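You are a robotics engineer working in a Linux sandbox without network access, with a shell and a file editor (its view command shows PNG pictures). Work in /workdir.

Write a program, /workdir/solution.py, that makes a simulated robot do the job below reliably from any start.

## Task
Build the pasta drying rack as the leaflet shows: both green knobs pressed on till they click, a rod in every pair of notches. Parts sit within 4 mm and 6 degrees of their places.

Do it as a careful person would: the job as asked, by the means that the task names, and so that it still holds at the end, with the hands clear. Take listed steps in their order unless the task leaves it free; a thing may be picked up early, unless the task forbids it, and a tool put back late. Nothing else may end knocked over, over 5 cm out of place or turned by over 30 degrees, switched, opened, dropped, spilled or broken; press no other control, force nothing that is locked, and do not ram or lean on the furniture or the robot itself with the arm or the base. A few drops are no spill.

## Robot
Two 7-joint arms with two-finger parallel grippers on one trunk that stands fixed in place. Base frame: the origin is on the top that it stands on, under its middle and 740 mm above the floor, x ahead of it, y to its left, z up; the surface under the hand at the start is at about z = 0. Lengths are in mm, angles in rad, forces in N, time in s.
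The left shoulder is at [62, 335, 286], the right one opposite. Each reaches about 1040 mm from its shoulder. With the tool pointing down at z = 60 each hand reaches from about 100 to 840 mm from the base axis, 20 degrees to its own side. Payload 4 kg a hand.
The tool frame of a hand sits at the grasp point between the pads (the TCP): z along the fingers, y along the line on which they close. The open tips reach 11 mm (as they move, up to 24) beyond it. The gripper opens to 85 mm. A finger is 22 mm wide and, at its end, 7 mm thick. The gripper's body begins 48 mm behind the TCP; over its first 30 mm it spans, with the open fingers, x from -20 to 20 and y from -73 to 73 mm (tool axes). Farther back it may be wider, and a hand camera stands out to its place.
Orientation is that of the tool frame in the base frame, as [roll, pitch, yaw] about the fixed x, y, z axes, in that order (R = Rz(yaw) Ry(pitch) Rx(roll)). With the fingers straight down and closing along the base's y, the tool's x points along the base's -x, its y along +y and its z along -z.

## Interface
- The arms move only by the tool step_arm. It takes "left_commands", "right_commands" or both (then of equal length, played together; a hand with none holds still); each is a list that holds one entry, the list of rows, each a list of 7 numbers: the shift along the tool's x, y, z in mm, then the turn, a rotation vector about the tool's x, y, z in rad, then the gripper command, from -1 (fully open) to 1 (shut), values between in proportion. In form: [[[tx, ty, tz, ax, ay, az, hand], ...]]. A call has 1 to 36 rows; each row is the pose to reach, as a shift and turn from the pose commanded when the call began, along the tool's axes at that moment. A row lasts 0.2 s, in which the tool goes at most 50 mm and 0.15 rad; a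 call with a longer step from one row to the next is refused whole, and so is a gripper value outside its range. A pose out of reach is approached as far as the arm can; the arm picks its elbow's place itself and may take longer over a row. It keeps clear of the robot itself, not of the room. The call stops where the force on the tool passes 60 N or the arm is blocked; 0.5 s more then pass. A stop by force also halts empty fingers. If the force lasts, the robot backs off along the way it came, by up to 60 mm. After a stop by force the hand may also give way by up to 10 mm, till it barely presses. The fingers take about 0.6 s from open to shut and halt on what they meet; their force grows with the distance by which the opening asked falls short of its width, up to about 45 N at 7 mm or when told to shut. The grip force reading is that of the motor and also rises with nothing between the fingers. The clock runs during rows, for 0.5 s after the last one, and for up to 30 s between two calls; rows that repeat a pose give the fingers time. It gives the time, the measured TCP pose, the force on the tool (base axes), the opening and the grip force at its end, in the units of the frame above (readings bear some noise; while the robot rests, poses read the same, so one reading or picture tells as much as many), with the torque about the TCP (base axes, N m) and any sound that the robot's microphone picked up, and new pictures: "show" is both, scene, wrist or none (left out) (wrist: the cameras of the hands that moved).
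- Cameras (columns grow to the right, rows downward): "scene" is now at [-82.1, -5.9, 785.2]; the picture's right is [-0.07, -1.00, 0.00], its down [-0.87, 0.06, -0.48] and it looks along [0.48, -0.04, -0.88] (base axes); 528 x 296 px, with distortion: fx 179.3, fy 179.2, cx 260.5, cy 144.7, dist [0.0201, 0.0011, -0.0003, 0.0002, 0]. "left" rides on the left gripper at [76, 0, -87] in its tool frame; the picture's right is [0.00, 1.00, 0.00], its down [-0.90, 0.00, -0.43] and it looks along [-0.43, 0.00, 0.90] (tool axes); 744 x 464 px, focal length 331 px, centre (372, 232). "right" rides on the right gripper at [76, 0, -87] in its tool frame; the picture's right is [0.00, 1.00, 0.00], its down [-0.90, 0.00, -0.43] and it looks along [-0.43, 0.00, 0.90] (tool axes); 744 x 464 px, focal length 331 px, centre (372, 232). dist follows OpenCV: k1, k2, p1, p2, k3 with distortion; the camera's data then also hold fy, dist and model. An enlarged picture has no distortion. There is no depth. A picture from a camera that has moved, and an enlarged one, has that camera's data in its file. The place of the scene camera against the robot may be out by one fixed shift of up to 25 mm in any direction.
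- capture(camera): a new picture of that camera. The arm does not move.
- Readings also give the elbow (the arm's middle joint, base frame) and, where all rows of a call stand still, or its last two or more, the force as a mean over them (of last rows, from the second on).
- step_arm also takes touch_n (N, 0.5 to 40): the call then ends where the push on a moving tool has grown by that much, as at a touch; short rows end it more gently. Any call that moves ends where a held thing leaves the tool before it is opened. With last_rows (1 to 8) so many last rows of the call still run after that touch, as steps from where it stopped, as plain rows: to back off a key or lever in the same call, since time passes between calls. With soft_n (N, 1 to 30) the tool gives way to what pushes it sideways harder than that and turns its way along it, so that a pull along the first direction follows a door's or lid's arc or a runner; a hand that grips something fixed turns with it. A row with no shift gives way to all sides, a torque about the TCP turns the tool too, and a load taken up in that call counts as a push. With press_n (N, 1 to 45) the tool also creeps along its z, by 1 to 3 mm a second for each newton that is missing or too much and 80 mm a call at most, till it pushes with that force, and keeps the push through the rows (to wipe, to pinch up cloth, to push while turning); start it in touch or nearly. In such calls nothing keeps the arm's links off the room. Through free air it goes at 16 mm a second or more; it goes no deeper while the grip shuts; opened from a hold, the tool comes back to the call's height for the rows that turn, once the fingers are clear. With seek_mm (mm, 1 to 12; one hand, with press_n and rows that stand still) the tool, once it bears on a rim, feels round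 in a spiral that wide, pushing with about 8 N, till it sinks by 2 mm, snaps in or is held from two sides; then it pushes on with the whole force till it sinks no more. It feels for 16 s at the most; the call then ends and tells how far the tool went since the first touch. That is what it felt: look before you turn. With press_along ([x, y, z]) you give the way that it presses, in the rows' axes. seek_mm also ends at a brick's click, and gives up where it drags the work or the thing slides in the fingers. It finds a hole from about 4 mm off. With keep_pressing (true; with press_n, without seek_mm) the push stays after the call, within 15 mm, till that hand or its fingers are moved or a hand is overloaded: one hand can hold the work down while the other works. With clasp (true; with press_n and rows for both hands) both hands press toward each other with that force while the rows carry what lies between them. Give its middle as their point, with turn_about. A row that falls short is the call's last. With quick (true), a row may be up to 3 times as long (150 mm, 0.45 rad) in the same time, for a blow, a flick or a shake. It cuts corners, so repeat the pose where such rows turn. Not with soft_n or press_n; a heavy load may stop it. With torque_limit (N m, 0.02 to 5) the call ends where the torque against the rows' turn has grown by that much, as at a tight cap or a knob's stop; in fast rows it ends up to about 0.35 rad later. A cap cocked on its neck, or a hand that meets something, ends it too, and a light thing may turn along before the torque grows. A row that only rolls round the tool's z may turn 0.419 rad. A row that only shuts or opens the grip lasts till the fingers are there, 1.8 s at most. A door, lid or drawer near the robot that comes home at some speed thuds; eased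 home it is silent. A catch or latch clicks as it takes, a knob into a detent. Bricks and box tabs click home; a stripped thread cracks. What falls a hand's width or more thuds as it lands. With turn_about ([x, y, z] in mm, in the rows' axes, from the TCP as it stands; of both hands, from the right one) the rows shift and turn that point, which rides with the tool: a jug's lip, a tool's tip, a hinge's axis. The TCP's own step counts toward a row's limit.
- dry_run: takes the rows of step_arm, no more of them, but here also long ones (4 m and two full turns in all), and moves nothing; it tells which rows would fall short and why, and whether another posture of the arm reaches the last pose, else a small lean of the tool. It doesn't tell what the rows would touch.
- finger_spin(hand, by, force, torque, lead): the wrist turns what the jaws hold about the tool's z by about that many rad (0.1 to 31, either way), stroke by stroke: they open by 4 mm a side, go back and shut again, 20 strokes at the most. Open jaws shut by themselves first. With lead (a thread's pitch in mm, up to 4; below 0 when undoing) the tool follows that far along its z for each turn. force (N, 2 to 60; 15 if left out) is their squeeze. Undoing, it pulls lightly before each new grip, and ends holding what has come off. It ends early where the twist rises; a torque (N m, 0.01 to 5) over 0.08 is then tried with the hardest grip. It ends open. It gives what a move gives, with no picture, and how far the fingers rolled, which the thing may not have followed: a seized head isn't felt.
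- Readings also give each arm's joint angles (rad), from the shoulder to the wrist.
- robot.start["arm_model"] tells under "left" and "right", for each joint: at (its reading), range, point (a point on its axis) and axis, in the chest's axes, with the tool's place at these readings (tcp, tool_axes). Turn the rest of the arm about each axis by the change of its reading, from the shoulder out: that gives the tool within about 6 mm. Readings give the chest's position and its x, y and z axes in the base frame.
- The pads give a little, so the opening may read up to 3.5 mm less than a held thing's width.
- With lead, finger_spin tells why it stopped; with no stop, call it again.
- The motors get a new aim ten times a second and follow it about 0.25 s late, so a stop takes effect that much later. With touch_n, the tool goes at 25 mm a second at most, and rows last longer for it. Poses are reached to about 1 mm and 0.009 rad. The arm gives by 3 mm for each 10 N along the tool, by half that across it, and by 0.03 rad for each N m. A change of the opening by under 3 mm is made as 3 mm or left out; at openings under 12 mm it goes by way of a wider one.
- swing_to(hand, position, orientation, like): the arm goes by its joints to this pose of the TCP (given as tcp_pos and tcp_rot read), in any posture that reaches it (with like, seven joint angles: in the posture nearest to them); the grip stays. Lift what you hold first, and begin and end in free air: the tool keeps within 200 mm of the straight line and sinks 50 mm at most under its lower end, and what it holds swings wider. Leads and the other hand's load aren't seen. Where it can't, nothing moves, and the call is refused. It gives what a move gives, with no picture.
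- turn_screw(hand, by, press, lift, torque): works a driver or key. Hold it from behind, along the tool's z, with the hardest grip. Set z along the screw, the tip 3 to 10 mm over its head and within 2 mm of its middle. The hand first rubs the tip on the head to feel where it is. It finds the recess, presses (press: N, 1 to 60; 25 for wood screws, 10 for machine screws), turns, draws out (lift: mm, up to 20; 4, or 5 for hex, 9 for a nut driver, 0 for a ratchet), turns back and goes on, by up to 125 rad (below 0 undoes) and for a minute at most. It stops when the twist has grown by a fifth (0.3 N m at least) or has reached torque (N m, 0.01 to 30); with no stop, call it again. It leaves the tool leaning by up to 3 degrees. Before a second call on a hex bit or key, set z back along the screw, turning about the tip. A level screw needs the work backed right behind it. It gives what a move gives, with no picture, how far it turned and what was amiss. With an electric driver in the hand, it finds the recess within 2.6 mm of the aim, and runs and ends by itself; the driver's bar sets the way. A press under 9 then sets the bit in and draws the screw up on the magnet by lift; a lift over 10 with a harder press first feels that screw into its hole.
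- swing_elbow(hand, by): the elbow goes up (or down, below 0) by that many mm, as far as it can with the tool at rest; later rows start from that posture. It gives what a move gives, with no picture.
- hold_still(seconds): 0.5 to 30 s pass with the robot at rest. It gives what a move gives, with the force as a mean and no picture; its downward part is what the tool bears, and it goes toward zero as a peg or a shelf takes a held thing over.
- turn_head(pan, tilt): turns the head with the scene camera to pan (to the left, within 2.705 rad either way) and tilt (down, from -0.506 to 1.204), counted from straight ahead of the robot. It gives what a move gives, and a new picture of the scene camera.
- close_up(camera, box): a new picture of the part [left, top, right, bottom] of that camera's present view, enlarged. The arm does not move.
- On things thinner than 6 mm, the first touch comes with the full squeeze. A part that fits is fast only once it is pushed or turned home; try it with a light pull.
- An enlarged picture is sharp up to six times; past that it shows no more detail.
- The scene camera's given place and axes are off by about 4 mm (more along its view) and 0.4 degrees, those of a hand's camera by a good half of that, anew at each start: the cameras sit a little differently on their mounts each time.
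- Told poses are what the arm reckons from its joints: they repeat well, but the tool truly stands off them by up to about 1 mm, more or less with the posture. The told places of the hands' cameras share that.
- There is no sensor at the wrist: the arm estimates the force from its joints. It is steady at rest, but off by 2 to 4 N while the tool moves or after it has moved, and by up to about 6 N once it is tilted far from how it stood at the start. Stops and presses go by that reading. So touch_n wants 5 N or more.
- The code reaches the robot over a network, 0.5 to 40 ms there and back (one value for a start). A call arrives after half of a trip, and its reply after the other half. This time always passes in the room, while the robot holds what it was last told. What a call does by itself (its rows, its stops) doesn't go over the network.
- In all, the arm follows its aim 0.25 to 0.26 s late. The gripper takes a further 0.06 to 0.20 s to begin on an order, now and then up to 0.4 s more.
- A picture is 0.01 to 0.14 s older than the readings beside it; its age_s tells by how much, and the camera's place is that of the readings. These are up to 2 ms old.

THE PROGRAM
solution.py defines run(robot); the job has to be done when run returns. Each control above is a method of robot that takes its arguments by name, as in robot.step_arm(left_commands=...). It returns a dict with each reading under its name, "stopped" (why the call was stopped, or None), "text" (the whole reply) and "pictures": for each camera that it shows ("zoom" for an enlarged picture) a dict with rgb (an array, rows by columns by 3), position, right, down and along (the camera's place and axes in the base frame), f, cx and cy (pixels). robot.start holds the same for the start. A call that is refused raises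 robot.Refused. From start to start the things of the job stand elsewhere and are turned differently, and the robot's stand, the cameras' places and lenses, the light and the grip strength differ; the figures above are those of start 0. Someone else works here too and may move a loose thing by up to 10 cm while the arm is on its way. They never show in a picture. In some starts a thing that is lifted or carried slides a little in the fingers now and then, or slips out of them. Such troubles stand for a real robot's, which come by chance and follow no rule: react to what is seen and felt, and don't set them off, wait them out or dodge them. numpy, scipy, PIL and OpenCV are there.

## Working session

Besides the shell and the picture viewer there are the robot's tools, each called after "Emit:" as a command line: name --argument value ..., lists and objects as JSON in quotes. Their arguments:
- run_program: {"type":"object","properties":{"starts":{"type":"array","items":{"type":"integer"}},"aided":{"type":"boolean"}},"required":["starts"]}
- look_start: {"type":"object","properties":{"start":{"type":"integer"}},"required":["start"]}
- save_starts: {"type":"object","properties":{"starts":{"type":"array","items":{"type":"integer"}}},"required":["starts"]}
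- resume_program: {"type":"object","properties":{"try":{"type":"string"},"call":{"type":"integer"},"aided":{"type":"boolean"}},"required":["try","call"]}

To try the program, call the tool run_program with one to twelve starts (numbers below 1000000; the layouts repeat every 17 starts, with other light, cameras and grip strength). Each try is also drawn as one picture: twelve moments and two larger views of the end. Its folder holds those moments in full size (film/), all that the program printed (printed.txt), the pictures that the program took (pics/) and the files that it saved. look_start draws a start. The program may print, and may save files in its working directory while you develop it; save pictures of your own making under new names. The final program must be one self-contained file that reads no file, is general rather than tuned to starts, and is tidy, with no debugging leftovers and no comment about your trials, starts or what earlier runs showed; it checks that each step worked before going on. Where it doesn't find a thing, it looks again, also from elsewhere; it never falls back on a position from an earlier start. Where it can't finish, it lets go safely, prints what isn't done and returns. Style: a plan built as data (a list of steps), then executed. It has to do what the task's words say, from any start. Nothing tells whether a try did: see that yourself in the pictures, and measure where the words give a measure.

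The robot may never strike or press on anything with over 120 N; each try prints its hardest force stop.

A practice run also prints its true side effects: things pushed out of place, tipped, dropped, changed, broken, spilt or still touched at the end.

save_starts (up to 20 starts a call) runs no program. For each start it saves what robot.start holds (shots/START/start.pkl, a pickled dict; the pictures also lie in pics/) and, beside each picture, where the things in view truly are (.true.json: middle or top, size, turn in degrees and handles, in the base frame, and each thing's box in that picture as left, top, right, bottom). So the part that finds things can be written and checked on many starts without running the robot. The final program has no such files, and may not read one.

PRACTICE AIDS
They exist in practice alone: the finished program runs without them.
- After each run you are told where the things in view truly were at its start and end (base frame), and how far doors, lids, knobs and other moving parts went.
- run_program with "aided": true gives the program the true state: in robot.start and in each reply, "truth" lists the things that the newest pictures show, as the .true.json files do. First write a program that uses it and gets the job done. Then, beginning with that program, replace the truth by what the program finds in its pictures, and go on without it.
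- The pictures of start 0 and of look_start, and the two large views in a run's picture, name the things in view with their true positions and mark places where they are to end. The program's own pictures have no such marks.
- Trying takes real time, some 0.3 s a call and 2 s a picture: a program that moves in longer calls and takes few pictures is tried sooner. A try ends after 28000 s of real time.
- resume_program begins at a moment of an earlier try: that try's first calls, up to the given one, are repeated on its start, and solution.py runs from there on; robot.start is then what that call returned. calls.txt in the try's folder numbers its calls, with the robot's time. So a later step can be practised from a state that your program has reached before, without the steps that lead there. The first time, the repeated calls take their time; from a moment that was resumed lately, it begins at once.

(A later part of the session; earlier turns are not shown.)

```bash
cd /workdir && cat src/g_motion.py src/h_plan.py
```

```text
# ----------------------------------------------------------------------------
# Moving without touching anything
# ----------------------------------------------------------------------------

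TRAVEL_MARGIN = 25.0
ELBOW_SWINGS = np.array([0.0, -0.45, 0.45])
PADS = shift(z=12)
TRUNK = np.r_[np.linspace((0, 0, 0, 48), (0, 0, 180, 48), 7), np.linspace((-15, 0, 220, 48), (-82, 0, 785, 70), 10)]


def hand_spheres(width):
    """Spheres (x, y, z, radius) round the fingers, the gripper, its camera and the wrist, in the tool frame."""
    half, tip = width / 2, fingertip(width)
    finger = np.concatenate(
        [np.linspace((x, half + 3.5, tip - 3.5, 3.5), (x, half + 3.5, tip - 35, 3.5), 5) for x in (-7.5, 0, 7.5)]
        + [np.linspace((x, half + 9.5, tip - 11, 5), (x, half + 9.5, tip - 41, 5), 4) for x in (-3.5, 3.5)]
        + [np.linspace((x, half + 20, tip - 51, 14), (x, 58, -76, 16), 4) for x in (-4, 4)]
        + [[(x, half + y, tip, 0) for x in (-11, 11) for y in (0, 7)], [(0, 14, -68, 21), (0, 34, -78, 22)]])
    body = np.concatenate([np.linspace((0, 0, -110, 42), (0, 0, -275, 48), 6), [(0, 0, -WRIST_TO_TCP, 60)],
                           [(-40, 0, -96, 21), (-40, 0, -112, 21), (58, 0, -104, 19), (76, 0, -99, 20), (88, 0, -101, 20)],
                           np.linspace((56, -28, -151, 26), (56, 28, -151, 26), 3)])
    return np.r_[finger, finger * [1, -1, 1, 1], body]


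def part_spheres(shape):
    """Spheres along the longest axis of a part."""
    low, high = shape.bounds
    half = (high - low) / 2
    radius = np.linalg.norm(np.sort(half)[:2])
    along = np.eye(3)[half.argmax()] * max(half.max() - 0.6 * radius, 0)
    count = int(half.max() / 7) + 1
    return np.c_[np.linspace(low + half - along, low + half + along, count), np.full(count, radius)]


def carried(tools, spheres):
    """The spheres, given in the tool frame, at each of the tool poses."""
    centres = spheres[:, :3] @ tools[:, :3, :3].transpose(0, 2, 1) + tools[:, None, :3, 3]
    return np.concatenate([centres, np.broadcast_to(spheres[:, 3:], (*centres.shape[:2], 1))], axis=2)


def hanging_spheres(hand):
    """Spheres, in the tool frame, over where the held part would pass if its longer end sank."""
    angles = -np.sign(hand.grip[0, 3]) * np.linspace(0, 1.2, 8)
    grips = np.array([PADS @ spin(Y, angle) @ inverse(PADS) @ hand.grip for angle in angles])
    return carried(grips, part_spheres(hand.held.shape)).reshape(-1, 4)


def link_spheres(points):
    """Spheres round the upper arm and the forearm, from each posture's joint points."""
    shoulder, elbow, wrist = (np.c_[points[:, j], np.full(len(points), r)] for j, r in ((1, 60), (3, 58), (5, 50)))
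    return np.stack([*np.linspace(shoulder, elbow, 7)[2:], *np.linspace(elbow, wrist, 6)[1:-1]], axis=1)


def stand_spheres(hand):
    """Spheres round the fixed stand of an arm and its shoulder."""
    x, y, z = hand.arm.shoulder
    return np.r_[np.linspace((x, y, 0, 54), (x, y, z - 90, 54), 7), [(x, y, z - 15, 82), (x, y, z + 50, 75)]]


def clearance(spheres, things, balls=None):
    """For each set of spheres, its least distance from the things and from other spheres."""
    centres = spheres[..., :3].reshape(-1, 3)
    least = np.full(len(centres), np.inf)
    for thing in things:
        least = np.minimum(least, thing.shape.distance(apply(inverse(thing.pose), centres)))
    if balls is not None:
        least = np.minimum(least, (cdist(centres, balls[:, :3]) - balls[:, 3]).min(axis=1))
    return (least.reshape(spheres.shape[:-1]) - spheres[..., 3]).min(axis=-1)


def spacing(part, things):
    """How far a part is from the nearest of the things."""
    return clearance(carried(part.pose[None], part_spheres(part.shape)), things)[0]


def lowest(spheres):
    return (spheres[..., 2] - spheres[..., 3]).min(axis=-1)


class Way:
    """The search for a way between two postures of an arm.

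    The way keeps clear of everything by a margin that grows away from its ends; where it is narrow, by a share of that.
    A round rod can swivel between the pads, so it isn't carried low over tall things, except those that are under it at an end.
    """

    def __init__(self, arms, hand, goal):
        self.arms, self.hand, self.share = arms, hand, 1.0
        self.ends = np.array([hand.joints, goal])
        self.end_points, gaps = self.points(self.ends), arms.gaps(hand, self.ends)
        self.allowed = np.minimum(0.7 * gaps, gaps - 3)
        others = arms.obstacles(hand.held) if hand.held and hand.held.kind == "rod" else []
        self.tall = [thing for thing in others if thing.middle[2] > 70 and self.can_hang(self.ends, [thing]).all()]

    def points(self, joints):
        return self.hand.arm.forward(np.array(joints))[0][:, :3, 3]

    def can_hang(self, joints, things):
        return clearance(carried(self.hand.arm.forward(joints)[0], hanging_spheres(self.hand)), things) > 5

    def distances(self, some, others):
        return cdist(self.points(some), self.points(others)) / 200 + cdist(some, others)

    def is_clear(self, joints):
        away = np.maximum(cdist(self.points(joints), self.end_points) - 15, 0)[..., None]
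        margin = np.minimum(np.maximum(self.allowed, 0) + 0.15 * away, TRAVEL_MARGIN)
        wanted = self.share * margin + np.minimum(self.allowed + 0.3 * away, 0)
        clear = (self.arms.gaps(self.hand, joints) >= wanted.min(axis=1)).all(axis=1)
        return clear & self.can_hang(joints, self.tall) if self.tall and self.share > 0.7 else clear

    def advance(self, start, end):
        """The end posture if the straight way to it is free, else one well short of where it is blocked."""
        joints = self.hand.arm.between(start, end, 15, 0.07)
        clear = self.is_clear(joints)
        return end if clear.all() else joints[int(0.7 * clear.argmin())]

    def detours(self):
        """Postures above the line between the ends, scattered round it, and drawn lengthwise from the start."""
        hand, random = self.hand, self.arms.random
        along = hand.pose[:3, :3] @ Thing(hand.held.kind, hand.grip).axis if hand.held else hand.pose[:3, 0]
        lifts = [(share, Z * height) for share in np.linspace(0, 1, 5) for height in range(50, 400, 60)]
        draws = [(0, along * length + Z * height) for length in range(-270, 271, 60) for height in (-25, 0, 120, 240)]
        sizes = np.minimum(random.uniform(0.15, 1.8, (300, 1)), 1)
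        scattered = zip(random.uniform(-0.5, 1.5, 300).clip(0, 1), sizes * random.uniform((-170, -170, -30), (170, 170, 330), (300, 3)))
        shares, moves = (np.array(column) for column in zip(*lifts, *draws, *scattered))
        joints = self.ends[0] + shares[:, None] * (self.ends[1] - self.ends[0])
        tools = hand.arm.forward(joints)[0]
        tools[:, :3, 3] += moves
        tools[-150:, :3, :3] = Rotation.from_rotvec(sizes[-150:] * random.normal(0, 0.2, (150, 3))).as_matrix() @ tools[-150:, :3, :3]
        joints, reached = hand.arm.polish(tools, joints)
        return joints[reached & (hand.arm.slack(joints) > 0.08) & (tools[:, 2, 3] < 620)]

    def variants(self, count):
        """Postures at random round both ends, the tool pointing more or less down."""
        arm, random = self.hand.arm, self.arms.random
        joints = self.ends[random.integers(2, size=count)] + random.normal(0, [0.3, 0.3, 0.1, 0.3, 0.3, 0.3, 0.9], (count, 7))
        return joints[(arm.slack(joints) > 0.08) & (arm.forward(joints)[0][:, 2, 2] < -0.6)]

    def shortest(self, stops):
        """The shortest free way that goes by some of these postures, roomy ones by choice; None if none is found."""
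        tightness = 40 / np.r_[99, 99, np.clip(self.arms.room(self.hand, stops), TRAVEL_MARGIN, 99)]
        nodes, cleared = np.r_[self.ends, stops], set()
        cost = self.distances(nodes, nodes) * (tightness + tightness[:, None]) + 0.8
        for _ in range(250):
            previous, path = dijkstra(cost, indices=1, return_predecessors=True)[1], [0]
            if previous[0] < 0:
                break
            while path[-1] != 1:
                path.append(previous[path[-1]])
            for leg in zip(path, path[1:]):
                if leg not in cleared and not np.array_equal(self.advance(*nodes[list(leg)]), nodes[leg[1]]):
                    cost[leg] = cost[leg[::-1]] = 0
                    break
                cleared.add(leg)
            else:
                return nodes[path]
        return None

    def threaded(self, targets):
        """A way found by growing free branches from both ends toward the targets till two meet; None if none do."""
        trees = [[[end]] for end in self.ends]
        for target in targets:
            tips = []
            for tree in sorted(trees, key=len):
                branch = tree[self.distances([target], [branch[-1] for branch in tree]).argmin()]
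                target = self.advance(branch[-1], target)
                if np.array_equal(target, branch[-1]):
                    break
                tree.append(branch + [target])
                tips.append(target)
            if len(tips) == 2 and np.array_equal(*tips):
                return np.array(trees[0][-1] + trees[1][-1][-2::-1])
        return None

    def find(self):
        """The postures at the corners of the way."""
        for self.share in (1.0, 0.8, 0.6, 0.45, 0.3, 0.2):
            if np.array_equal(self.advance(*self.ends), self.ends[1]):
                return self.ends
            detours = self.detours()
            way = self.shortest(detours[self.is_clear(detours)])
            if way is None:
                way = self.threaded(self.arms.random.permutation(np.r_[detours, self.variants(900)]))
                shorter = None if way is None else self.shortest(way[1:-1])
                way = way if shorter is None else shorter
            if way is not None:
                return way
        raise Trouble("there is no free way")


class Arms:
    """Both arms among the things on the table."""

    def __init__(self, robot):
        readings = dict(robot.start)
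        self.hands = [Hand(robot, name, readings) for name in HANDS]
        self.things = [Thing("unseen", np.eye(4)), Thing("wall", np.eye(4))]
        self.stands = np.concatenate([TRUNK] + [stand_spheres(hand) for hand in self.hands])
        self.random = np.random.default_rng(0)

    def other(self, hand):
        return self.hands[hand is self.hands[0]]

    def obstacles(self, *ignored):
        return [thing for thing in self.things if thing not in ignored]

    def load(self, hand):
        """Spheres round the hand and what it holds, in the tool frame."""
        spheres = hand_spheres(hand.width if hand.held else hand.opening)
        return np.r_[spheres, carried(hand.grip[None], part_spheres(hand.held.shape))[0]] if hand.held else spheres

    def gaps(self, hand, joints):
        """For each posture, three distances: of the load from the table and from all else, and of the links from all else."""
        other, things = self.other(hand), self.obstacles(hand.held)
        tools, points, _ = other.arm.forward(other.joints[None])
        rest = np.r_[link_spheres(points)[0], carried(tools, self.load(other)[-16:])[0], carried(tools, np.array([[0, 0, -40, 80]]))[0]]
        tools, points, _ = hand.arm.forward(joints)
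        load, links = carried(tools, self.load(hand)), link_spheres(points)
        front, upper_arm = load[:, -36:, None], links[:, None, :3]
        own = np.linalg.norm((front - upper_arm)[..., :3], axis=3) - (front + upper_arm)[..., 3]
        return np.c_[lowest(load) - BOARD_TOP, np.minimum(clearance(load, things, np.r_[rest, self.stands]), own.min(axis=(1, 2))),
                     clearance(links, things, np.r_[rest, TRUNK, stand_spheres(other)])]

    def room(self, hand, joints):
        return self.gaps(hand, joints).min(axis=1)

    def postures(self, hand, paths):
        """For each short path of tool poses: the best posture at its start, and a cost (infinite without one)."""
        count, length = paths.shape[:2]
        paths, swivels = np.repeat(paths, len(ELBOW_SWINGS), axis=0), np.tile(ELBOW_SWINGS, count)
        first, slack = hand.arm.solve(paths[:, 0], swivels)
        joints = first.copy()
        for k in range(length):
            alive = np.flatnonzero(slack > 0.06)
            if len(alive):
                joints[alive], reached = hand.arm.polish(paths[alive, k], joints[alive], rounds=4)
                links = link_spheres(hand.arm.forward(joints[alive])[1])
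                free = clearance(links, self.obstacles(hand.held), np.r_[TRUNK, stand_spheres(self.other(hand))]) > 20
                slack[alive] = np.where(reached & free, np.minimum(slack[alive], hand.arm.slack(joints[alive])), -1)
        cost = np.where(slack > 0.06, 8 * np.maximum(0.35 - slack, 0) + 1.5 * np.abs(swivels), np.inf).reshape(count, -1)
        best = cost.argmin(axis=1)
        return first.reshape(count, -1, 7)[np.arange(count), best], cost.min(axis=1)

    def travel(self, hand, target, joints=None, onward=()):
        """Takes the tool to the target through free air, into a posture from which it can reach the onward poses."""
        if joints is None:
            (joints,), (cost,) = self.postures(hand, np.array([[target, *onward]]))
            if not np.isfinite(cost):
                raise Trouble("a pose is out of reach")
        distance, angle = gap(hand.pose, target)
        near = distance < 260 and angle < 0.6 and hand.can_reach([target, *onward]) is not None
        route = Way(self, hand, hand.can_reach([target]) if near else joints).find()
        DEBUG('route', hand, route)
        for leg, (start, end) in enumerate(zip(route, route[1:]), 2):
            tools = hand.arm.forward(hand.arm.between(start, end, 40, 0.125))[0]
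            if leg == len(route):
                tools[-1] = target
            if hand.follow(tools[1:]):
                raise Trouble(SLIPPED if hand.has_lost_hold else "a move was stopped")
            if not hand.is_at(tools[-1]):
                self.swing(hand, tools[-1], end)
        if hand.can_reach(onward or [target]) is None:
            self.swing(hand, target, joints)

    def swing(self, hand, target, joints):
        """Takes the arm by its joints, along a free way, into this posture at the target."""
        route = Way(self, hand, joints).find()
        DEBUG('route', hand, route)
        for tool, posture in zip([*hand.arm.forward(route)[0][1:-1], target], route[1:]):
            hand.swing(tool, posture)

    def park(self, hand):
        """Takes a hand out of the other one's way."""
        spot = tool_down((130, 670 * hand.side, 400), 0.6 * hand.side)
        if not hand.is_at(spot):
            self.travel(hand, spot)

    def rate(self, hand, paths, opening, ignored, floor):
        """For each path of tool poses: a cost (infinite if the hand would touch or not reach), and its first posture."""
        spheres = carried(paths.reshape(-1, 4, 4), hand_spheres(opening))
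        room = clearance(spheres, self.obstacles(*ignored), self.stands).reshape(len(paths), -1).min(axis=1)
        height = lowest(spheres).reshape(len(paths), -1).min(axis=1)
        wrists = paths[..., :3, 3] - WRIST_TO_TCP * paths[..., :3, 2]
        in_front = (wrists[..., 0] > np.where(wrists[..., 1] * hand.side > 450, -200, 0)).all(axis=1)
        free = (room > 0.5) & (height > floor + 0.8) & in_front
        cost, joints = np.full(len(paths), np.inf), np.zeros((len(paths), 7))
        if free.any():
            joints[free], cost[free] = self.postures(hand, paths[free])
        turning, slant = 0.12 * np.abs(joints - hand.joints)[:, 4:].max(axis=1), 7 * np.abs(paths[:, 0, 2, 1])
        return cost + 4 * ramp(-room, -14, 0) + 0.7 * (height < BOARD_TOP + 1) + turning + slant, joints
# ----------------------------------------------------------------------------
# How each kind of part is handled, and the plan
# ----------------------------------------------------------------------------


@dataclass(eq=False)
class Grasp:
    """The pads close along the frame's y over the point (x, z), the finger tips reaching depth beyond it."""
    point: tuple
    depth: float
    width: float
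    lean: float = 0.0
    cost: float = 0.0
    frame: np.ndarray = field(default_factory=lambda: np.eye(4))

    @property
    def tool(self):
        """The tool's pose in the part's frame."""
        return (self.frame @ shift(self.point[0], 0, self.point[1]) @ TOOL_DOWN @ spin(Y, self.lean)
                @ shift(z=self.depth - fingertip(self.width)))

    @property
    def opening(self):
        return self.width + 13

    @property
    def release(self):
        return self.width + 9


@dataclass
class Side:
    """A side of a stick as it lies on top: a frame at the stick's middle, and the stick's width and height."""
    frame: np.ndarray
    width: float
    height: float

    def grasp(self, x, lean, cost=0.0, raised=0.0):
        """A grasp whose finger tips just clear what the stick lies on, or are raised by so much from there."""
        tips = 1.5 + self.height / 16 + 11 * abs(np.sin(lean)) + raised
        return Grasp((x, tips + 8 * np.cos(lean) - self.height / 2), 8, self.width, lean, cost, self.frame)

    def grasps(self, end):
        """Grasps all along the stick, up to this far from its middle. A thick one can also be taken by its upper half."""
        deep = [self.grasp(share * end, lean, 0.5 + abs(share) + 2 * abs(lean))
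                for share in (0, -0.55, 0.55, -1, 1) for lean in (0, -0.4, 0.4, -0.6, 0.75)]
        return deep + [self.grasp(share * end, 0, 3 + abs(share), 11) for share in (0, -0.55, 0.55) if self.height > 20]

    @property
    def slant(self):
        """The grasp by which the stick is stood on its end, or laid down from there."""
        return self.grasp(92, 0.87, 1.0)

    @property
    def rest(self):
        return inverse(self.frame), self.slant


def sides_of(width, height):
    return [Side(shift(z=height / 2) @ spin(X, k * QUARTER), *size) for k, size in enumerate([(width, height), (height, width)] * 2)]


def grasps_of(sides, end):
    return [grasp for side in sides for grasp in [side.slant, *side.grasps(end)]]


@dataclass
class Handling:
    """grasps: the holds in which a part is put in place. shifts: those that serve only to set it down better.
    rests: how to set it down, the better way first, each with the grasp that takes it up again.
    symmetries: the moves that leave it as it is.
    entry: how far above its seat it meets its mates. play: how far off it may be and still go in.
    far_looks (any one), near_look: where it is held (toward the camera, aside, above the seat) for the
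    camera to see it and its mates. marks: its own points that are looked at closely.
    lift: how far it is lifted straight up. push: the force by which it is felt to be home.
    drop: from how far above its seat it is let go instead.
    """
    grasps: list
    shifts: list
    rests: list
    symmetries: list
    entry: float
    play: float
    far_looks: list
    near_look: tuple
    marks: list
    lift: float = 62.0
    push: float = 10.0
    drop: float = 0.0


def turns(count):
    return [spin(Z, 2 * np.pi * k / count) for k in range(count)]


UPRIGHT, ON_END = np.eye(4), spin(Y, -QUARTER)
POST_SIDE = Side(shift(z=100) @ spin(Y, -QUARTER), 24, 24)
ARM_SIDES, BAR_SIDES = sides_of(22, ARM_HEIGHT), sides_of(22, BAR_HEIGHT)
POST_GRASPS = [Grasp((0, 190), 9, 24), Grasp((0, 190), 9, 24, 0.26, 1.0), Grasp((0, 190), 9, 24, -0.26, 0.8),
               Grasp((0, 188), 9, 24, -0.44, 1.6), Grasp((-3, 180), 7, 24, -0.61, 2.5)]
POST_SLANT = Grasp((-3, 140), 8, 24, -0.8, 1.0)
ARM_GRASPS = [Grasp((0, 13), 8.6, 22), Grasp((57, 13), 8.6, 22, 0, 0.5), Grasp((92, 13), 8.6, 22, 0, 1.8),
              *(Grasp((x, 13), 7, 22, lean, 1.2 + x / 60) for x in (0, 57, 92) for lean in (-0.35, 0.35))]
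BAR_GRASPS = [Grasp((-30, 6), 3.4, 22), Grasp((-60, 6), 3.4, 22, 0, 0.8), Grasp((-30, 6), 1, 22, 0.3, 2.5),
              Grasp((-30, 6), 1, 22, -0.3, 2.5)]
KNOB_GRASPS = [Grasp((0, 20), 13.6, 25), Grasp((0, 20), 11, 25, 0.35, 1.5), Grasp((0, 20), 11, 25, -0.35, 1.5)]
KNOB_SLANTS = [Grasp((-2.6, 18), 7, 25, -0.61, 1.0), Grasp((0, 3), 4.5, 18, -2.18, 1.0)]
KNOB_SHIFTS = [*KNOB_SLANTS,
               *(Grasp((0, 19.5), 7 - 6 * abs(lean), 25, side * (KNOB_TILT + lean), 0.5 + 2 * abs(lean))
                 for side in (-1, 1) for lean in np.arange(-4, 6) * 0.15),
               *(Grasp((0, 0), depth, KNOB_HEIGHT, 0, 4 - depth / 3, shift(z=13) @ spin(X, side * QUARTER))
                 for side in (-1, 1) for depth in (3, 0.5)),
               *(Grasp((0, 6), 10 - 8 * abs(lean), 25, np.pi + lean, 1.0 + abs(lean)) for lean in (0, -0.4, 0.4))]
ROD_GRASPS = [Grasp((-50, 0), 12, 12), Grasp((-50, 0), 4.5, 12, 0, 1.5), Grasp((-70, 0), 4.5, 12, 0, 2.0),
              *(Grasp((-50, 0), 1.8, 12, lean, 4.0) for lean in (-0.3, 0.3))]
HANDLING = {
    "post": Handling(
        POST_GRASPS, [POST_SLANT, *POST_SIDE.grasps(85), *replace(POST_SIDE, frame=POST_SIDE.frame @ spin(Z, np.pi)).grasps(85)],
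        rests=[(UPRIGHT, POST_GRASPS[0]), (spin(Y, QUARTER), POST_SLANT)], symmetries=turns(4),
        entry=30, play=2.0, far_looks=[(-15, 25, 75), (-15, -25, 75)], near_look=(0, 0, 45), marks=[(0, 0, 0), (0, 0, 60)]),
    "arm": Handling(
        ARM_GRASPS, grasps_of(ARM_SIDES, 110),
        rests=[(UPRIGHT, ARM_GRASPS[1]), (ON_END, ARM_SIDES[0].slant), ARM_SIDES[1].rest, ARM_SIDES[2].rest], symmetries=turns(2),
        entry=49.5, play=2.0, far_looks=[(0, -35, 85)], near_look=(0, 32, 62), marks=[(-30, 0, 26), (0, 0, 26)]),
    "bar": Handling(
        BAR_GRASPS, grasps_of(BAR_SIDES[:2], 105),
        rests=[(UPRIGHT, BAR_GRASPS[0]), (ON_END, BAR_SIDES[0].slant), BAR_SIDES[1].rest],
        symmetries=turns(2) + [turn @ shift(z=BAR_HEIGHT) @ spin(X, np.pi) for turn in turns(2)],
        entry=23.5, play=1.3, far_looks=[(-190, -28, 55), (-110, -55, 60), (-40, -80, 120), (-40, 80, 120)], near_look=(0, 28, 36),
        marks=[(-120, 0, 12), (-95, 0, 12)], push=8.0),
    "knob": Handling(
        KNOB_GRASPS, KNOB_SHIFTS,
        rests=[(UPRIGHT, KNOB_GRASPS[0]), (spin(Y, KNOB_TILT), KNOB_SLANTS[0]), (spin(X, np.pi), KNOB_SLANTS[1])], symmetries=turns(24),
        entry=11, play=1.2, far_looks=[(-60, 0, 48)], near_look=(0, 0, 39), marks=[(0, 0, 5), (0, 0, 21)], lift=35.0, push=6.0),
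    "rod": Handling(
        ROD_GRASPS, Side(np.eye(4), 12, 12).grasps(115),
        rests=[(UPRIGHT, ROD_GRASPS[1])], symmetries=[turn @ spin(X, roll) for roll in (0, -0.25, 0.25, -0.5, 0.5) for turn in turns(2)],
        entry=10, play=2.0, far_looks=[(-190, 0, 65), (-90, 0, 90), (0, -80, 140), (0, 80, 140)], near_look=(0, 0, 40),
        marks=[(-135, 0, 0), (-110, 0, 0)], lift=85.0, push=6.0, drop=2.5),
}


@dataclass
class Step:
    """A part of this kind goes to this point of its mate, or midway between these points of its two mates."""
    name: str
    kind: str
    mates: tuple
    point: tuple
    turn: float = 0.0
    clicks: bool = False

    def mouths(self, built):
        """Where the part first meets each mate."""
        return np.array([apply(built[mate].pose, self.point + HANDLING[self.kind].entry * Z) for mate in self.mates])

    def goal(self, built):
        """The part's pose in its seat. Between two mates it keeps near the middle of their axes, though they stand askew."""
        mouths, entry = self.mouths(built), HANDLING[self.kind].entry
        axes = [apply(built[mate].pose, (self.point[2] + entry) * Z) for mate in self.mates]
        heading, middle = yaw_of(built["base"].pose), mouths.mean(axis=0)
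        if len(mouths) == 2:
            along = unit(mouths[1] - mouths[0])
            heading = np.arctan2(along[1], along[0])
            middle += 0.7 * along * (along @ (np.mean(axes, axis=0) - middle))
        return shift(*middle - entry * Z) @ spin(Z, heading + self.turn)


# The rods go to the two sides by turns, so that the rack stays balanced.
PLAN = [
    Step("post 1", "post", ("base",), (-POST_SPAN, 0, SLAB_TOP)),
    Step("post 2", "post", ("base",), (POST_SPAN, 0, SLAB_TOP)),
    Step("arm 1", "arm", ("post 1",), (0, 0, SHOULDER), turn=QUARTER),
    Step("arm 2", "arm", ("post 2",), (0, 0, SHOULDER), turn=QUARTER),
    Step("tie bar", "bar", ("post 1", "post 2"), (0, 0, SHOULDER + ARM_HEIGHT)),
    Step("knob 1", "knob", ("post 1",), (0, 0, SHOULDER + ARM_HEIGHT + BAR_HEIGHT + 0.5), clicks=True),
    Step("knob 2", "knob", ("post 2",), (0, 0, SHOULDER + ARM_HEIGHT + BAR_HEIGHT + 0.5), clicks=True),
    *(Step(f"rod {number}", "rod", ("arm 1", "arm 2"), (notch, 0, NOTCH_FLOOR + ROD_RADIUS))
      for number, notch in enumerate(sorted(NOTCHES, key=abs), 1)),
]
```

```bash
cd /workdir && cat src/i_workshop.py src/z_run.py
```

```text
# ----------------------------------------------------------------------------
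# Keeping track of where everything is
# ----------------------------------------------------------------------------

# Where the left hand looks from (x, y, z, heading); the right hand mirrors it.
VANTAGES = [(300, 560, 380, 1.57), (410, 350, 370, 1.57), (400, 330, 380, 0), (250, 130, 380, 1.0), (400, 90, 370, -1.57)]
MORE_VANTAGES = [(450, 600, 400, 0.6), (330, 450, 420, -0.7), (470, 180, 400, 0.3), (150, 60, 420, 0.5), (330, 0, 430, -2.2)]


class Workshop(Arms):
    """The arms, with what they know of the rack and of the loose parts."""

    def __init__(self, robot):
        super().__init__(robot)
        self.built = {}
        self.views = []
        self.bare = None
        self.doubted = []
        self.has_lifted = False
        self.setbacks = 0

    def loose(self, kind):
        taken = [*self.built.values(), *(hand.held for hand in self.hands)]
        return [thing for thing in self.things if thing.kind == kind and thing not in taken]

    def missing(self):
        """How many parts of each kind are unaccounted for."""
        counts = {kind: sum(step.kind == kind for step in PLAN) - sum(t.kind == kind for t in self.things) for kind in HANDLING}
        return {kind: count for kind, count in counts.items() if count > 0}

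    def around(self, *ignored):
        """The things that may hide another in a picture."""
        held = [hand.held for hand in self.hands]
        return [thing for thing in self.obstacles(*ignored, *held) if thing.kind not in ("unseen", "wall")]

    def bareness(self, points):
        """Up to 1: how surely the table is bare round each of the points, less near its ends."""
        cells = np.clip((points[..., :2] - TABLE_AREA[0]) // CELL, 0, np.subtract(self.bare.shape[::-1], 1)).astype(int)
        return self.bare[cells[..., 1], cells[..., 0]] - 2 * ramp(np.abs(points[..., 1]), 500, 750)

    def look(self, hand, *targets, margin=14.0):
        """A picture, and an enlarged one of each set of points that it shows."""
        view = hand.look()
        zooms = [hand.zoom(view, points, margin) for points in targets]
        return [view] + [zoom for zoom in zooms if zoom is not None]

    def tour(self, vantages):
        """Pictures from the vantage points of both hands."""
        views = []
        for hand in sorted(self.hands, key=lambda hand: (hand.held is not None, hand.side)):
            self.park(self.other(hand))
            rise = max((self.load(hand)[:, 2:].sum(axis=1)).max() - 60, 0)
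            for x, y, z, heading in vantages if hand.side > 0 else vantages[::-1]:
                hand.opening = 0 if hand.held else 24
                try:
                    self.travel(hand, tool_down((x, y * hand.side, z + rise), heading * hand.side))
                except Trouble:
                    continue
                views.append(hand.look())
                views[-1].load = [Thing(hand.held.kind, hand.pose @ hand.grip)] if hand.held else []
        return views

    def circle(self, hand, height, shares):
        """Pictures from above the base, the wrist turned by these shares of its range."""
        self.park(self.other(hand))
        middle, views = (*self.built["base"].pose[:2, 3], height), []
        poses = np.array([tool_down(middle, heading) @ shift(x=-15) for heading in np.arange(-np.pi, np.pi, 0.26)])
        cost, joints = self.rate(hand, poses[:, None], hand.opening, (), 0)
        cost[self.room(hand, joints) < TRAVEL_MARGIN] = np.inf
        usable = [k for k in np.argsort(joints[:, 6]) if cost[k] < cost.min() + 1.5]
        for k in dict.fromkeys(usable[round(share * (len(usable) - 1))] for share in shares if usable):
            with suppress(Trouble):
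                self.travel(hand, poses[k], joints[k])
                views.append(hand.look())
        return views

    def survey(self):
        """Finds everything anew; where something isn't seen, looks from other places too."""
        views = []
        for hand in self.hands:
            if len(self.built) > 1 and not hand.held:
                hand.opening = 24
                views += self.circle(hand, 480, (0.3, 0.7))
        for vantages, least in ((VANTAGES, 0.55), (MORE_VANTAGES, 0.46)):
            self.views = views = views + self.tour(vantages)
            if self.find_base():
                self.find_fixtures()
                self.find_rack()
                if self.find_loose(self.has_lifted or vantages is MORE_VANTAGES, least):
                    return
        if not self.built:
            raise Trouble("the base isn't seen")

    def find_base(self):
        """Finds the base; what is built on it goes along. Returns whether it is seen."""
        if not self.built:
            base = first_base([hand.camera for hand in self.hands], self.views)
            self.built = {"base": base} if base else {}
            return base is not None
        base, *parts = self.built.values()
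        places = [base.pose] + [sighting.fit.pose for sighting in resting(Overview(self.views), {"base": 1}, LOW_FLOORS)]
        trials = []
        for place in places:
            place = place if abs(wrap(yaw_of(place) - yaw_of(base.pose))) < QUARTER else place @ spin(Z, np.pi)
            level = shift(*place[:2, 3]) @ spin(Z, yaw_of(place))
            moved = [Thing(part.kind, level @ inverse(base.pose) @ part.pose) for part in parts]
            trials.append(fit(base.shape, level, self.views, [5, 5, 0.3, 0.001, 0.001, 0.03], 7, moved))
        best = strongest(trials)
        DEBUG('fit', 'base again', best)
        if best.support < 0.5:
            return False
        change = best.pose @ inverse(base.pose)
        for thing in self.built.values():
            thing.pose = change @ thing.pose
        return True

    def find_fixtures(self):
        """Forgets where the parts were, and finds the leaflet and the bare table."""
        self.bare = cv2.erode(cv2.blur(Overview(self.views).slice("table", 0), (5, 5)), np.ones((25, 25)))
        leaflet = find_leaflet(self.views)
        kept = ("wall", "holder") if leaflet else ("wall", "holder", "leaflet")
        self.things = [thing for thing in self.things if thing.kind in kept]
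        self.things += filter(None, [leaflet, self.built["base"], *(hand.held for hand in self.hands)])

    def find_rack(self):
        """Finds the parts that are in their places, or nearly."""
        for step in PLAN:
            expected = self.built.pop(step.name, None)
            if all(mate in self.built for mate in step.mates):
                part, others = Thing(step.kind, step.goal(self.built)), list(self.built.values())
                views = best_views(self.views, part.shape, part.pose, others)
                if expected and not views:
                    self.built[step.name] = part
                if step.name in self.built or self.inspect(step, part, views, others, 0.42 if expected else 0.7):
                    self.things.append(part)

    def inspect(self, step, part, views, others, enough):
        """Looks for the part in the step's place and counts it as built if it sits well. Returns whether it is seen."""
        goal = step.goal(self.built)
        result = fit_sliding(Thing(part.kind, goal), views, [3, 3, 1.5, 0.01, 0.02, 0.04], 5, others, span=30 * (part.kind == "rod"))
        DEBUG('fit', 'inspect ' + step.name, result, Thing(part.kind, goal), views, others)
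        if result.length < 20 or result.support < enough or result.is_off_colour(0.2):
            return False
        part.pose, error = result.pose, inverse(goal) @ result.pose
        aside = abs(error[0, 3]) if part.kind == "rod" else 0
        if aside < 3 and error[2, 3] < 5 and error[2, 2] > np.cos(0.09):
            self.built[step.name] = part
        return True

    def find_loose(self, on_rack, least):
        """Finds the missing parts on the table and, if asked, on and against the rack. Returns whether all are surely found."""
        wanted, known = self.missing(), self.around()
        table = Overview(self.views, known)
        sightings = list(resting(table, wanted, LOW_FLOORS))
        if on_rack:
            rack = Overview(self.views, known, self.built["base"].middle[:2] + [[-300], [300]])
            sightings += [*resting(rack, wanted, HIGH_FLOORS, 0.8), *leaning(rack, wanted, 0.8)]
        found = likeliest(sightings, wanted, table, self.doubted, least)
        self.things += found
        if not any(thing.kind == "holder" for thing in self.things):
            self.things += [Thing("holder", shift(z=BOARD_TOP - post.bottom) @ post.pose) for post in self.loose("post") if post.axis[2] > 0.98]
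        DEBUG('things', self)
        return not self.missing() and not any(same_thing(*pair) for pair in itertools.product(found, self.doubted))

    def tune_cameras(self):
        """Calibrates the hand cameras finely, on the base seen from close by and from several sides."""
        base = self.built["base"]
        views = [view for hand in self.hands for view in self.circle(hand, 190, (0, 0.33, 0.67, 1))]
        result = fit(base.shape, base.pose, views, [3, 3, 0.3, 0.001, 0.001, 0.02], 5, self.around(base))
        if result.support < max(0.5 - 0.07 * self.setbacks, 0.3):
            raise Trouble("the base isn't where it was")
        calibrate([hand.camera for hand in self.hands], self.views + views, base, self.around(base))
        DEBUG('cameras', self, self.views + views)
# ----------------------------------------------------------------------------
# The job
# ----------------------------------------------------------------------------

MOST_GOES, MOST_SURVEYS = 8, 16


def work(builder):
    """Carries out the plan. Everything is surveyed at first, after each setback, and at the end as a check."""
    goes, tuned = dict.fromkeys((step.name for step in PLAN), 0), False
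    for _ in range(MOST_SURVEYS):
        try:
            builder.survey()
            if not tuned:
                builder.tune_cameras()
                tuned = True
            if all(map(builder.is_done, PLAN)):
                return
            for step in itertools.filterfalse(builder.is_done, PLAN):
                while not builder.is_done(step):
                    if goes[step.name] == MOST_GOES:
                        return
                    goes[step.name] += 1
                    DEBUG('step', step, builder)
                    builder.carry_out(step)
                builder.setbacks = 0
        except (Trouble, ValueError) as trouble:
            print(f"Setback: {trouble}.")
            DEBUG('trouble', trouble, builder)
            builder.setbacks += 1
            builder.back_off()


def run(robot):
    builder = Builder(robot)
    work(builder)
    builder.leave()
    left = [step.name for step in PLAN if not builder.is_done(step)]
    print("Not done: " + ", ".join(left) + "." if left else "The rack is built.")
```

```bash
cd /workdir && cat src/j_builder.py
```

```text
# ----------------------------------------------------------------------------
# Choosing how to take a part and where to put it
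# ----------------------------------------------------------------------------

HOVER = 95.0


def displaced(tool, offset):
    """The tool pose moved level toward its camera's side, aside and up."""
    aside = unit(tool[:3, 1] * [1, 1, 0])
    return shift(*np.dot(offset, [np.cross(Z, aside), aside, Z])) @ tool


def way_in(tool, kind, aside):
    """The tool's path to a grasp: a look from aside, the way in along the fingers, and the lift."""
    inward = [tool @ shift(z=-back) for back in np.linspace(HOVER, 0, 5)]
    return [tool @ shift(0, aside, -HOVER - 10), *inward, shift(z=HANDLING[kind].lift) @ tool]


def lesser_rests(hand):
    """Ways to let go of the held part however it hangs in the fingers, those that let it fall least first."""
    def fall(tool):
        part = Thing(hand.held.kind, tool @ hand.grip)
        return part.middle[2] - min(part.bottom, lowest(carried(tool[None], hand_spheres(hand.width)))[0])

    tools = sorted((TOOL_DOWN @ spin(Y, lean) for lean in np.linspace(-0.9, 0.9, 13)), key=fall)
    return [(pose(turn=(tool @ hand.grip)[:3, :3]), None) for tool in tools]


@dataclass
class Choice:
    """A way to take a thing: the tool's path, the posture at its start, and the rest if it is only to be set down."""
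    cost: float
    hand: Hand
    thing: Thing
    grasp: Grasp
    path: np.ndarray = None
    joints: np.ndarray = None
    rest: tuple = None


def feasible(choices, most=None):
    """The choices that can be carried out (or the first so many of them), the cheapest first."""
    return sorted(itertools.islice((choice for choice in choices if np.isfinite(choice.cost)), most), key=lambda choice: choice.cost)


class Planner(Workshop):
    """Finds grasps and places that the hands can reach without touching anything."""

    def __init__(self, robot):
        super().__init__(robot)
        self.blocked_grasps = []

    def cheapest(self, cost):
        """The index of the least cost. After setbacks chance has a say, so that the same thing isn't tried again."""
        cost = cost + self.setbacks * self.random.uniform(0, 1, len(cost))
        return int(cost.argmin()), float(cost.min())

    def way_to_take(self, hand, thing, grasp):
        """The best way for this hand to take the thing by this grasp."""
        tools = [thing.pose @ twin @ grasp.tool for twin in HANDLING[thing.kind].symmetries]
        paths = np.array([way_in(tool, thing.kind, aside) for tool in tools for aside in (-50, 50)
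                          if tool[2, 2] < -0.5 and abs(tool[2, 1]) < 0.55])
        if not len(paths):
            return Choice(np.inf, hand, thing, grasp)
        cost, joints = self.rate(hand, paths, grasp.opening, [thing], min(thing.bottom, BOARD_TOP))
        for blocked in self.blocked_grasps:
            changes = inverse(blocked) @ paths[:, -2]
            cost[(np.linalg.norm(changes[:, :3, 3], axis=1) < 30) & (np.abs(changes[:, 1, 1]) > 0.95)] = np.inf
        best, least = self.cheapest(cost)
        return Choice(least + grasp.cost, hand, thing, grasp, paths[best], joints[best])

    def way_to_fit(self, hand, step, part, grasp, grip):
        """The best way to bring a part, so gripped, to its seat: cost, the part's turn there, path and first posture."""
        handling, goal = HANDLING[step.kind], step.goal(self.built)
        ways = [(rank, twin, [far, handling.near_look, (0, 0, handling.entry), (0, 0, 0)])
                for rank, far in enumerate(handling.far_looks) for twin in handling.symmetries if twin[2, 2] > 0]
        paths = np.array([[displaced(goal @ twin @ inverse(grip), offset) for offset in offsets] for _, twin, offsets in ways])
        cost, joints = self.rate(hand, paths, grasp.release, [part], 0)
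        room = clearance(carried(paths[:, 0] @ grip, part_spheres(part.shape)), self.obstacles(part), self.stands)
        best, least = self.cheapest(np.where(room > 3, cost + 2 * ramp(-room, -20, 0) + [way[0] for way in ways], np.inf))
        return least, ways[best][1], paths[best], joints[best]

    def free_spots(self, near):
        """Places of bare table, away from everything, the best first."""
        spots = np.array([(x, y, 20.0, 0.0) for x in range(120, 500, 35) for y in range(-630, 631, 35)])
        bare = self.bareness(spots)
        room = clearance(spots[:, None], self.things, self.stands)
        worth = 250 * bare + 3 * np.minimum(room, 110) - 0.25 * np.linalg.norm(spots[:, :2] - near[:2], axis=1)
        worth[(room < 45) | (bare < -0.3)] = -np.inf
        chosen = []
        while len(chosen) < 16 and np.isfinite(worth.max()):
            chosen.append(spots[worth.argmax(), :2])
            worth[np.linalg.norm(spots[:, :2] - chosen[-1], axis=1) < 60] = -np.inf
        return chosen

    def way_to_set_down(self, hand, part, grasp, grip, rest, spots):
        """The best way to set a part, so gripped, down to rest: cost, its pose there and the posture above."""
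        turn, next_grasp = rest
        twin = min(HANDLING[part.kind].symmetries, key=lambda twin: np.round((turn @ twin @ inverse(grip))[2, 2], 4))
        tool = turn @ twin @ inverse(grip)
        if tool[2, 2] > -0.55 or abs(tool[2, 1]) > 0.25 or not spots:
            return np.inf, None, None
        places = np.array([Rest(part.kind, turn).placed(*spot, 0, k * np.pi / 6) for spot in spots for k in range(12)])
        raised = max(1.5 - lowest(carried(places[:1] @ twin @ inverse(grip), hand_spheres(grasp.width)))[0], 0)
        tools = shift(z=raised) @ places @ twin @ inverse(grip)
        cost, joints = self.rate(hand, np.stack([shift(z=60) @ tools, tools, tools @ shift(z=-60)], axis=1), grasp.release, [part], -5)
        if next_grasp:
            onward = np.array([way_in(place @ next_grasp.tool, part.kind, 0) for place in places])
            cost += np.min([self.rate(taker, onward, next_grasp.opening, [part], -5)[0] for taker in self.hands], axis=0)
            cost += raised / 4 if raised < 14 else np.inf
        spheres = carried(places, part_spheres(part.shape))
        cost += 3 * (1 - self.bareness(spheres).min(axis=1)) + np.linspace(0, 2, len(cost))
        best, least = self.cheapest(np.where(clearance(spheres, self.obstacles(part), self.stands) > 35, cost, np.inf))
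        return least, shift(z=raised) @ places[best] @ twin, joints[best]

    def takes(self, things, grasps):
        return feasible(self.way_to_take(*way) for way in itertools.product(self.hands, things, grasps))

    def ways_to_seat(self, step, things):
        """Ways to take one of the things to its seat; None if the seat can't be reached at all."""
        grasps = HANDLING[step.kind].grasps
        fitting = {(hand, grasp): self.way_to_fit(hand, step, things[0], grasp, inverse(grasp.tool))[0]
                   for hand in self.hands for grasp in grasps}
        if not np.isfinite(min(fitting.values())):
            return None
        return feasible(replace(take, cost=take.cost + fitting[take.hand, take.grasp]) for take in self.takes(things, grasps))

    def ways_to_shift(self, things):
        """Ways to take one of the things, all of a kind, to a better place on the table."""
        handling = HANDLING[things[0].kind]
        takes = self.takes(things, handling.grasps + handling.shifts)
        spots, choices = self.free_spots(takes[0].thing.middle) if takes else [], []
        for rest in handling.rests:
            costs = (self.way_to_set_down(take.hand, take.thing, take.grasp, inverse(take.grasp.tool), rest, spots)[0] for take in takes)
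            choices = choices or feasible((replace(take, cost=take.cost + cost, rest=rest) for take, cost in zip(takes, costs)), 4)
        return choices

    def choices(self, step, things):
        """Ways to get on with a step, the best first: to seat one of the things, to shift one, to shift a part beside one.

        Things that lie on the rack come first, as they may be in the way.
        """
        on_rack = [thing for thing in things if spacing(thing, self.built.values()) < 3]
        for group in filter(None, (on_rack, things)):
            seatings = self.ways_to_seat(step, group)
            if seatings is not None or group is on_rack:
                yield from seatings or self.ways_to_shift(group)
        others = [other for kind in HANDLING for other in self.loose(kind) if other not in things]
        for other in sorted(others, key=lambda other: spacing(other, things)):
            if spacing(other, things) < 25:
                yield from self.ways_to_shift([other])

    def choose(self, step, things):
        for choice in self.choices(step, things):
            DEBUG('choice', choice)
            return choice
        if self.blocked_grasps:
            self.blocked_grasps = []
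            return self.choose(step, things)
        raise Trouble(f"no {step.kind} is seen that can be taken to its seat")


# ----------------------------------------------------------------------------
# Picking up, turning over and putting in place
# ----------------------------------------------------------------------------

NUDGES = [(0, 0)] * 3 + [(np.cos(k * np.pi / 3), np.sin(k * np.pi / 3)) for k in (0, 2, 4, 1, 3, 5)]
MATE_SLACK = {"base": [3, 3, 0.4, 0.001, 0.001, 0.02], "post": [0.7, 0.7, 0.7, 0.02, 0.02, 0.03],
              "arm": [3, 3, 0.7, 0.015, 0.02, 0.04]}


class Builder(Planner):
    """Carries out steps of the plan."""

    def __init__(self, robot):
        super().__init__(robot)
        self.clicked = set()

    def is_done(self, step):
        if step.name not in self.built:
            self.clicked.discard(step.name)
        return step.name in (self.clicked if step.clicks else self.built)

    def examine(self, choice):
        """Looks at a thing from the two places above it and corrects its pose."""
        hand, thing, views = choice.hand, choice.thing, []
        self.park(self.other(hand))
        hand.opening = choice.grasp.opening
        for k in (0, 1):
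            self.travel(hand, choice.path[k], None if k else choice.joints, list(choice.path[k + 1:]))
            views += self.look(hand, *([] if thing.is_long else [thing.middle]), margin=30)
        starts = [(1.0, thing)]
        for rest in (rest for rest in RESTS if rest.kind == thing.kind):
            turned = (Thing(thing.kind, rest.placed(*thing.middle[:2], thing.bottom, thing.heading + h)) for h in rest.headings)
            starts += [(rest.odds, start) for start in turned if start.is_lying == thing.is_lying]
        results, others = [], self.around(thing)
        for odds, start in starts:
            result = fit_resting(start, views, others, span=18)
            results.append((odds * result.evidence, result))
            if result.good and result.support > 0.93:
                break
        result = max(results, key=lambda item: item[0])[1]
        if thing.is_long and result.support < 0.9:
            tilted = strongest(fit_leaning(Thing(thing.kind, start), views, others, 5) for start in (thing.pose, result.pose))
            result = tilted if tilted.support > result.support + 0.08 else result
        DEBUG('fit', 'examine ' + thing.kind, result, thing, views, others)
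        if not result.good or (thing.kind == "rod" and is_notched(Thing("rod", result.pose), views, others)):
            self.doubted.append(thing)
            raise Trouble(f"the {thing.kind} isn't where it was")
        thing.pose = result.pose

    def approach(self, step, things):
        """Chooses one of the things and brings a hand over it."""
        for _ in range(3):
            choice = self.choose(step, things)
            self.examine(choice)
            again = self.way_to_take(choice.hand, choice.thing, choice.grasp)
            if np.isfinite(again.cost):
                self.travel(choice.hand, again.path[1], again.joints, list(again.path[2:]))
                return replace(again, rest=choice.rest)
        raise Trouble(f"the {step.kind} can't be reached")

    def seize(self, choice):
        """Goes down to the thing, shuts the fingers on it and sees how it sits in them."""
        hand, part, tool = choice.hand, choice.thing, choice.path[-2]
        hand.move(tool @ shift(z=-42), speed=25)
        if hand.go(tool, touch_n=9):
            if gap(hand.pose, tool)[0] > 7:
                self.blocked_grasps.append(tool)
                raise Trouble("the fingers met something")
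            hand.go(shift(z=1.5) @ hand.aim)
        hand.set_opening(0)
        hand.held, hand.grasp, self.has_lifted = part, choice.grasp, True
        hand.grip = shift(*(inverse(hand.pose) @ tool)[:3, 3] * [1, 0, 1]) @ inverse(choice.grasp.tool)
        try:
            if not -4 < hand.width - choice.grasp.width < 3:
                raise Trouble(f"the {part.kind} wasn't caught")
            self.measure_grip(hand, self.look(hand, *([] if part.is_long else [part.middle])))
        except Trouble:
            self.let_go(hand)
            raise

    def check_hold(self, hand):
        """Raises if the part has left the fingers."""
        if hand.has_lost_hold:
            self.things.remove(hand.held)
            hand.held = None
            raise Trouble(SLIPPED)

    def measure_grip(self, hand, views):
        """Corrects where the part sits in the fingers: it may have slid or swivelled between the pads."""
        self.check_hold(hand)
        part, tool = hand.held, views[0].tool
        part.pose, pads = tool @ hand.grip, tool @ PADS
        roll = 0.004 if part.is_long else 0.03
        angles = (0.13, 0.28, 0.45, 0.65) + (0.85, 1.05, 1.25) * (part.kind == "rod")
        swivels = [np.eye(4)] + [spin(Y, side * angle) for angle in angles for side in (-1, 1)]
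        swivels += [] if part.is_long else [spin(X, -0.15), spin(X, 0.15)]
        fits = [fit_sliding(part, views, [3, 0.7, 3, roll, 0.04, 0.006], 5, frame=pads, span=12)]
        for drop, swivel in itertools.product((0, 12), swivels):
            if strongest(fits).good and strongest(fits).support > 0.88:
                break
            start = Thing(part.kind, shift(z=-drop) @ pads @ swivel @ inverse(pads) @ part.pose)
            fits.append(fit_sliding(start, views, [6, 0.7, 6, roll, 0.08, 0.006], 9, frame=pads, span=60))
        result = strongest(fits)
        DEBUG('fit', f'held {part.kind} ({len(fits)})', result, part, views, [], tool)
        if not result.good or result.is_off_colour(0.15):
            raise Trouble(f"the {part.kind} isn't seen in the fingers")
        part.pose, hand.grip = result.pose, inverse(tool) @ result.pose
        for view in views:
            view.load = [Thing(part.kind, part.pose)]

    def measure_mates(self, step, views):
        for mate in (self.built[name] for name in step.mates):
            result = fit(mate.shape, mate.pose, views, MATE_SLACK[mate.kind], 6, self.around(mate), mate.pose)
            DEBUG('fit', 'mate ' + mate.kind, result, mate, views, self.around(mate))
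            if result.good:
                mate.pose = result.pose
            elif result.length > 20:
                raise Trouble(f"the {mate.kind} isn't where it was")

    def sight(self, hand, step):
        """Brings the part over its seat, seeing both on the way. Returns its pose in the seat, or None if it has slid."""
        handling, grip, views = HANDLING[step.kind], hand.grip, []
        cost, twin, path, joints = self.way_to_fit(hand, step, hand.held, hand.grasp, grip)
        if not np.isfinite(cost):
            raise Trouble("the seat can't be reached with this grip")
        for k in (0, 1):
            spot = path[k] @ grip @ inverse(hand.grip)
            self.travel(hand, spot, None if k else joints, list(path[k + 1:]))
            mouth = min(step.mouths(self.built), key=lambda point: np.linalg.norm(point - apply(spot, (60, 0, 40))))
            seen = self.look(hand, [mouth, mouth - 10 * Z], apply(hand.pose @ hand.grip, handling.marks), margin=18)
            self.measure_grip(hand, seen)
            views += seen
            distance, angle = gap(grip, hand.grip)
            if distance > 10 or angle > 0.1:
                return None
        self.measure_mates(step, views)
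        return step.goal(self.built) @ twin

    def align(self, hand, place):
        """Brings the held part to a pose, correcting the tool's position till the readings agree."""
        hand.move(place @ inverse(hand.grip), speed=20, rest=1)
        for _ in range(3):
            error = (place - hand.pose @ hand.grip)[:2, 3]
            if np.abs(error).max() < 0.55:
                break
            hand.move(shift(*error) @ hand.aim, rest=1)

    def insert(self, hand, step):
        """Lowers the held part onto its mates, looking and trying again till it is home."""
        handling = HANDLING[step.kind]
        for nudge in NUDGES:
            seat = self.sight(hand, step)
            if seat is None:
                continue
            seat = shift(*np.multiply(nudge, 0.8 * handling.play)) @ seat
            hand.move(shift(z=handling.near_look[2]) @ seat @ inverse(hand.grip), speed=25)
            self.align(hand, shift(z=handling.entry + 4) @ seat)
            above = hand.aim
            hand.go(shift(z=(handling.drop or -3) - handling.entry - 4) @ above, touch_n=handling.push)
            self.check_hold(hand)
            short = (hand.pose @ hand.grip - seat)[2, 3]
            DEBUG('insert', step, hand, seat, short)
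            if short < handling.drop + min(handling.entry / 2, 6):
                return
            hand.move(shift(z=8) @ above, speed=12)
        raise Trouble(f"the {step.kind} doesn't go in")

    def press_home(self, hand, step):
        """Presses down, harder each time, till a click is heard."""
        for force in (18, 24, 32):
            if not hand.clicked:
                hand.press(force)
        if hand.clicked:
            self.clicked.add(step.name)

    def let_go(self, hand):
        """Opens the fingers and draws them back along themselves."""
        if hand.held:
            hand.held.pose, hand.held = hand.pose @ hand.grip, None
        hand.set_opening(hand.grasp.release)
        hand.move(hand.aim @ shift(z=-60), speed=15)

    def set_down(self, hand, rests):
        """Sets the held part down on the bare table, in the first of these ways that can be reached."""
        part, spots = hand.held, self.free_spots(hand.pose[:3, 3])
        self.park(self.other(hand))
        for rest in rests:
            cost, place, joints = self.way_to_set_down(hand, part, hand.grasp, hand.grip, rest, spots)
            if np.isfinite(cost):
                break
        else:
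            raise Trouble("there is no place to set the part down")
        self.travel(hand, shift(z=60) @ place @ inverse(hand.grip), joints, [place @ inverse(hand.grip)])
        with suppress(Trouble):
            self.measure_grip(hand, self.look(hand, apply(hand.pose @ hand.grip, HANDLING[part.kind].marks), margin=18))
        DEBUG('setdown', hand, place)
        if hand.held is None:
            raise Trouble(SLIPPED)
        hand.go(shift(z=30) @ place @ inverse(hand.grip), speed=20)
        hand.go(shift(z=-34) @ hand.aim, touch_n=6)
        self.check_hold(hand)
        self.let_go(hand)
        part.pose = shift(z=-Thing(part.kind, place).bottom) @ place

    def put_away(self, hand):
        """Frees a hand of what it holds, in the best way that is left."""
        if hand.held:
            self.set_down(hand, HANDLING[hand.held.kind].rests + lesser_rests(hand))

    def confirm(self, hand, step, part):
        """Looks whether the part that was let go sits in its place; if it is off, it counts as loose."""
        hand.go(hand.aim @ shift(z=-25))
        self.built.pop(step.name, None)
        views = self.look(hand, *([] if part.is_long else [part.middle]), margin=20)
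        if not self.inspect(step, part, views, self.around(part), 0.65):
            raise Trouble(f"{step.name} isn't seen in its place")

    def carry_out(self, step):
        """One go at a step. It may only leave a part lying better for the next go."""
        for hand in self.hands:
            self.put_away(hand)
        in_place = self.built.get(step.name)
        choice = self.approach(step, [in_place] if in_place else self.loose(step.kind))
        hand, part = choice.hand, choice.thing
        self.seize(choice)
        hand.clicked = False
        if not in_place:
            hand.move(choice.path[-1] @ inverse(choice.path[-2]) @ hand.aim, speed=14)
            if choice.rest:
                self.set_down(hand, [choice.rest])
                return
            self.insert(hand, step)
        if step.clicks:
            self.press_home(hand, step)
        self.let_go(hand)
        self.confirm(hand, step, part)

    def withdraw(self, hand):
        """Lifts what a hand holds, or draws its empty fingers back, unless that leaves it less room."""
        target = shift(z=60) @ hand.aim if hand.held else hand.aim @ shift(z=-60)
        joints = hand.can_reach([target])
        if hand.pose[2, 3] < 360 and joints is not None:
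            before, after = self.room(hand, np.array([hand.joints, joints]))
            if after > min(before, TRAVEL_MARGIN):
                hand.go(target, touch_n=15)

    def back_off(self):
        """After a setback: takes the hands away from whatever they are at, and sets down what they hold."""
        for hand in self.hands:
            hand.wait()
            hand.aim = hand.pose
            with suppress(Trouble):
                self.check_hold(hand)
            with suppress(Trouble):
                self.withdraw(hand)
                self.put_away(hand)

    def leave(self):
        """Ends with the hands empty and clear. A part for which no place is found is lowered till it rests on something."""
        self.back_off()
        for hand in self.hands:
            with suppress(Trouble):
                if hand.held:
                    hand.go(shift(z=-hand.pose[2, 3]) @ hand.aim, touch_n=6)
                    self.let_go(hand)
                self.park(hand)
```

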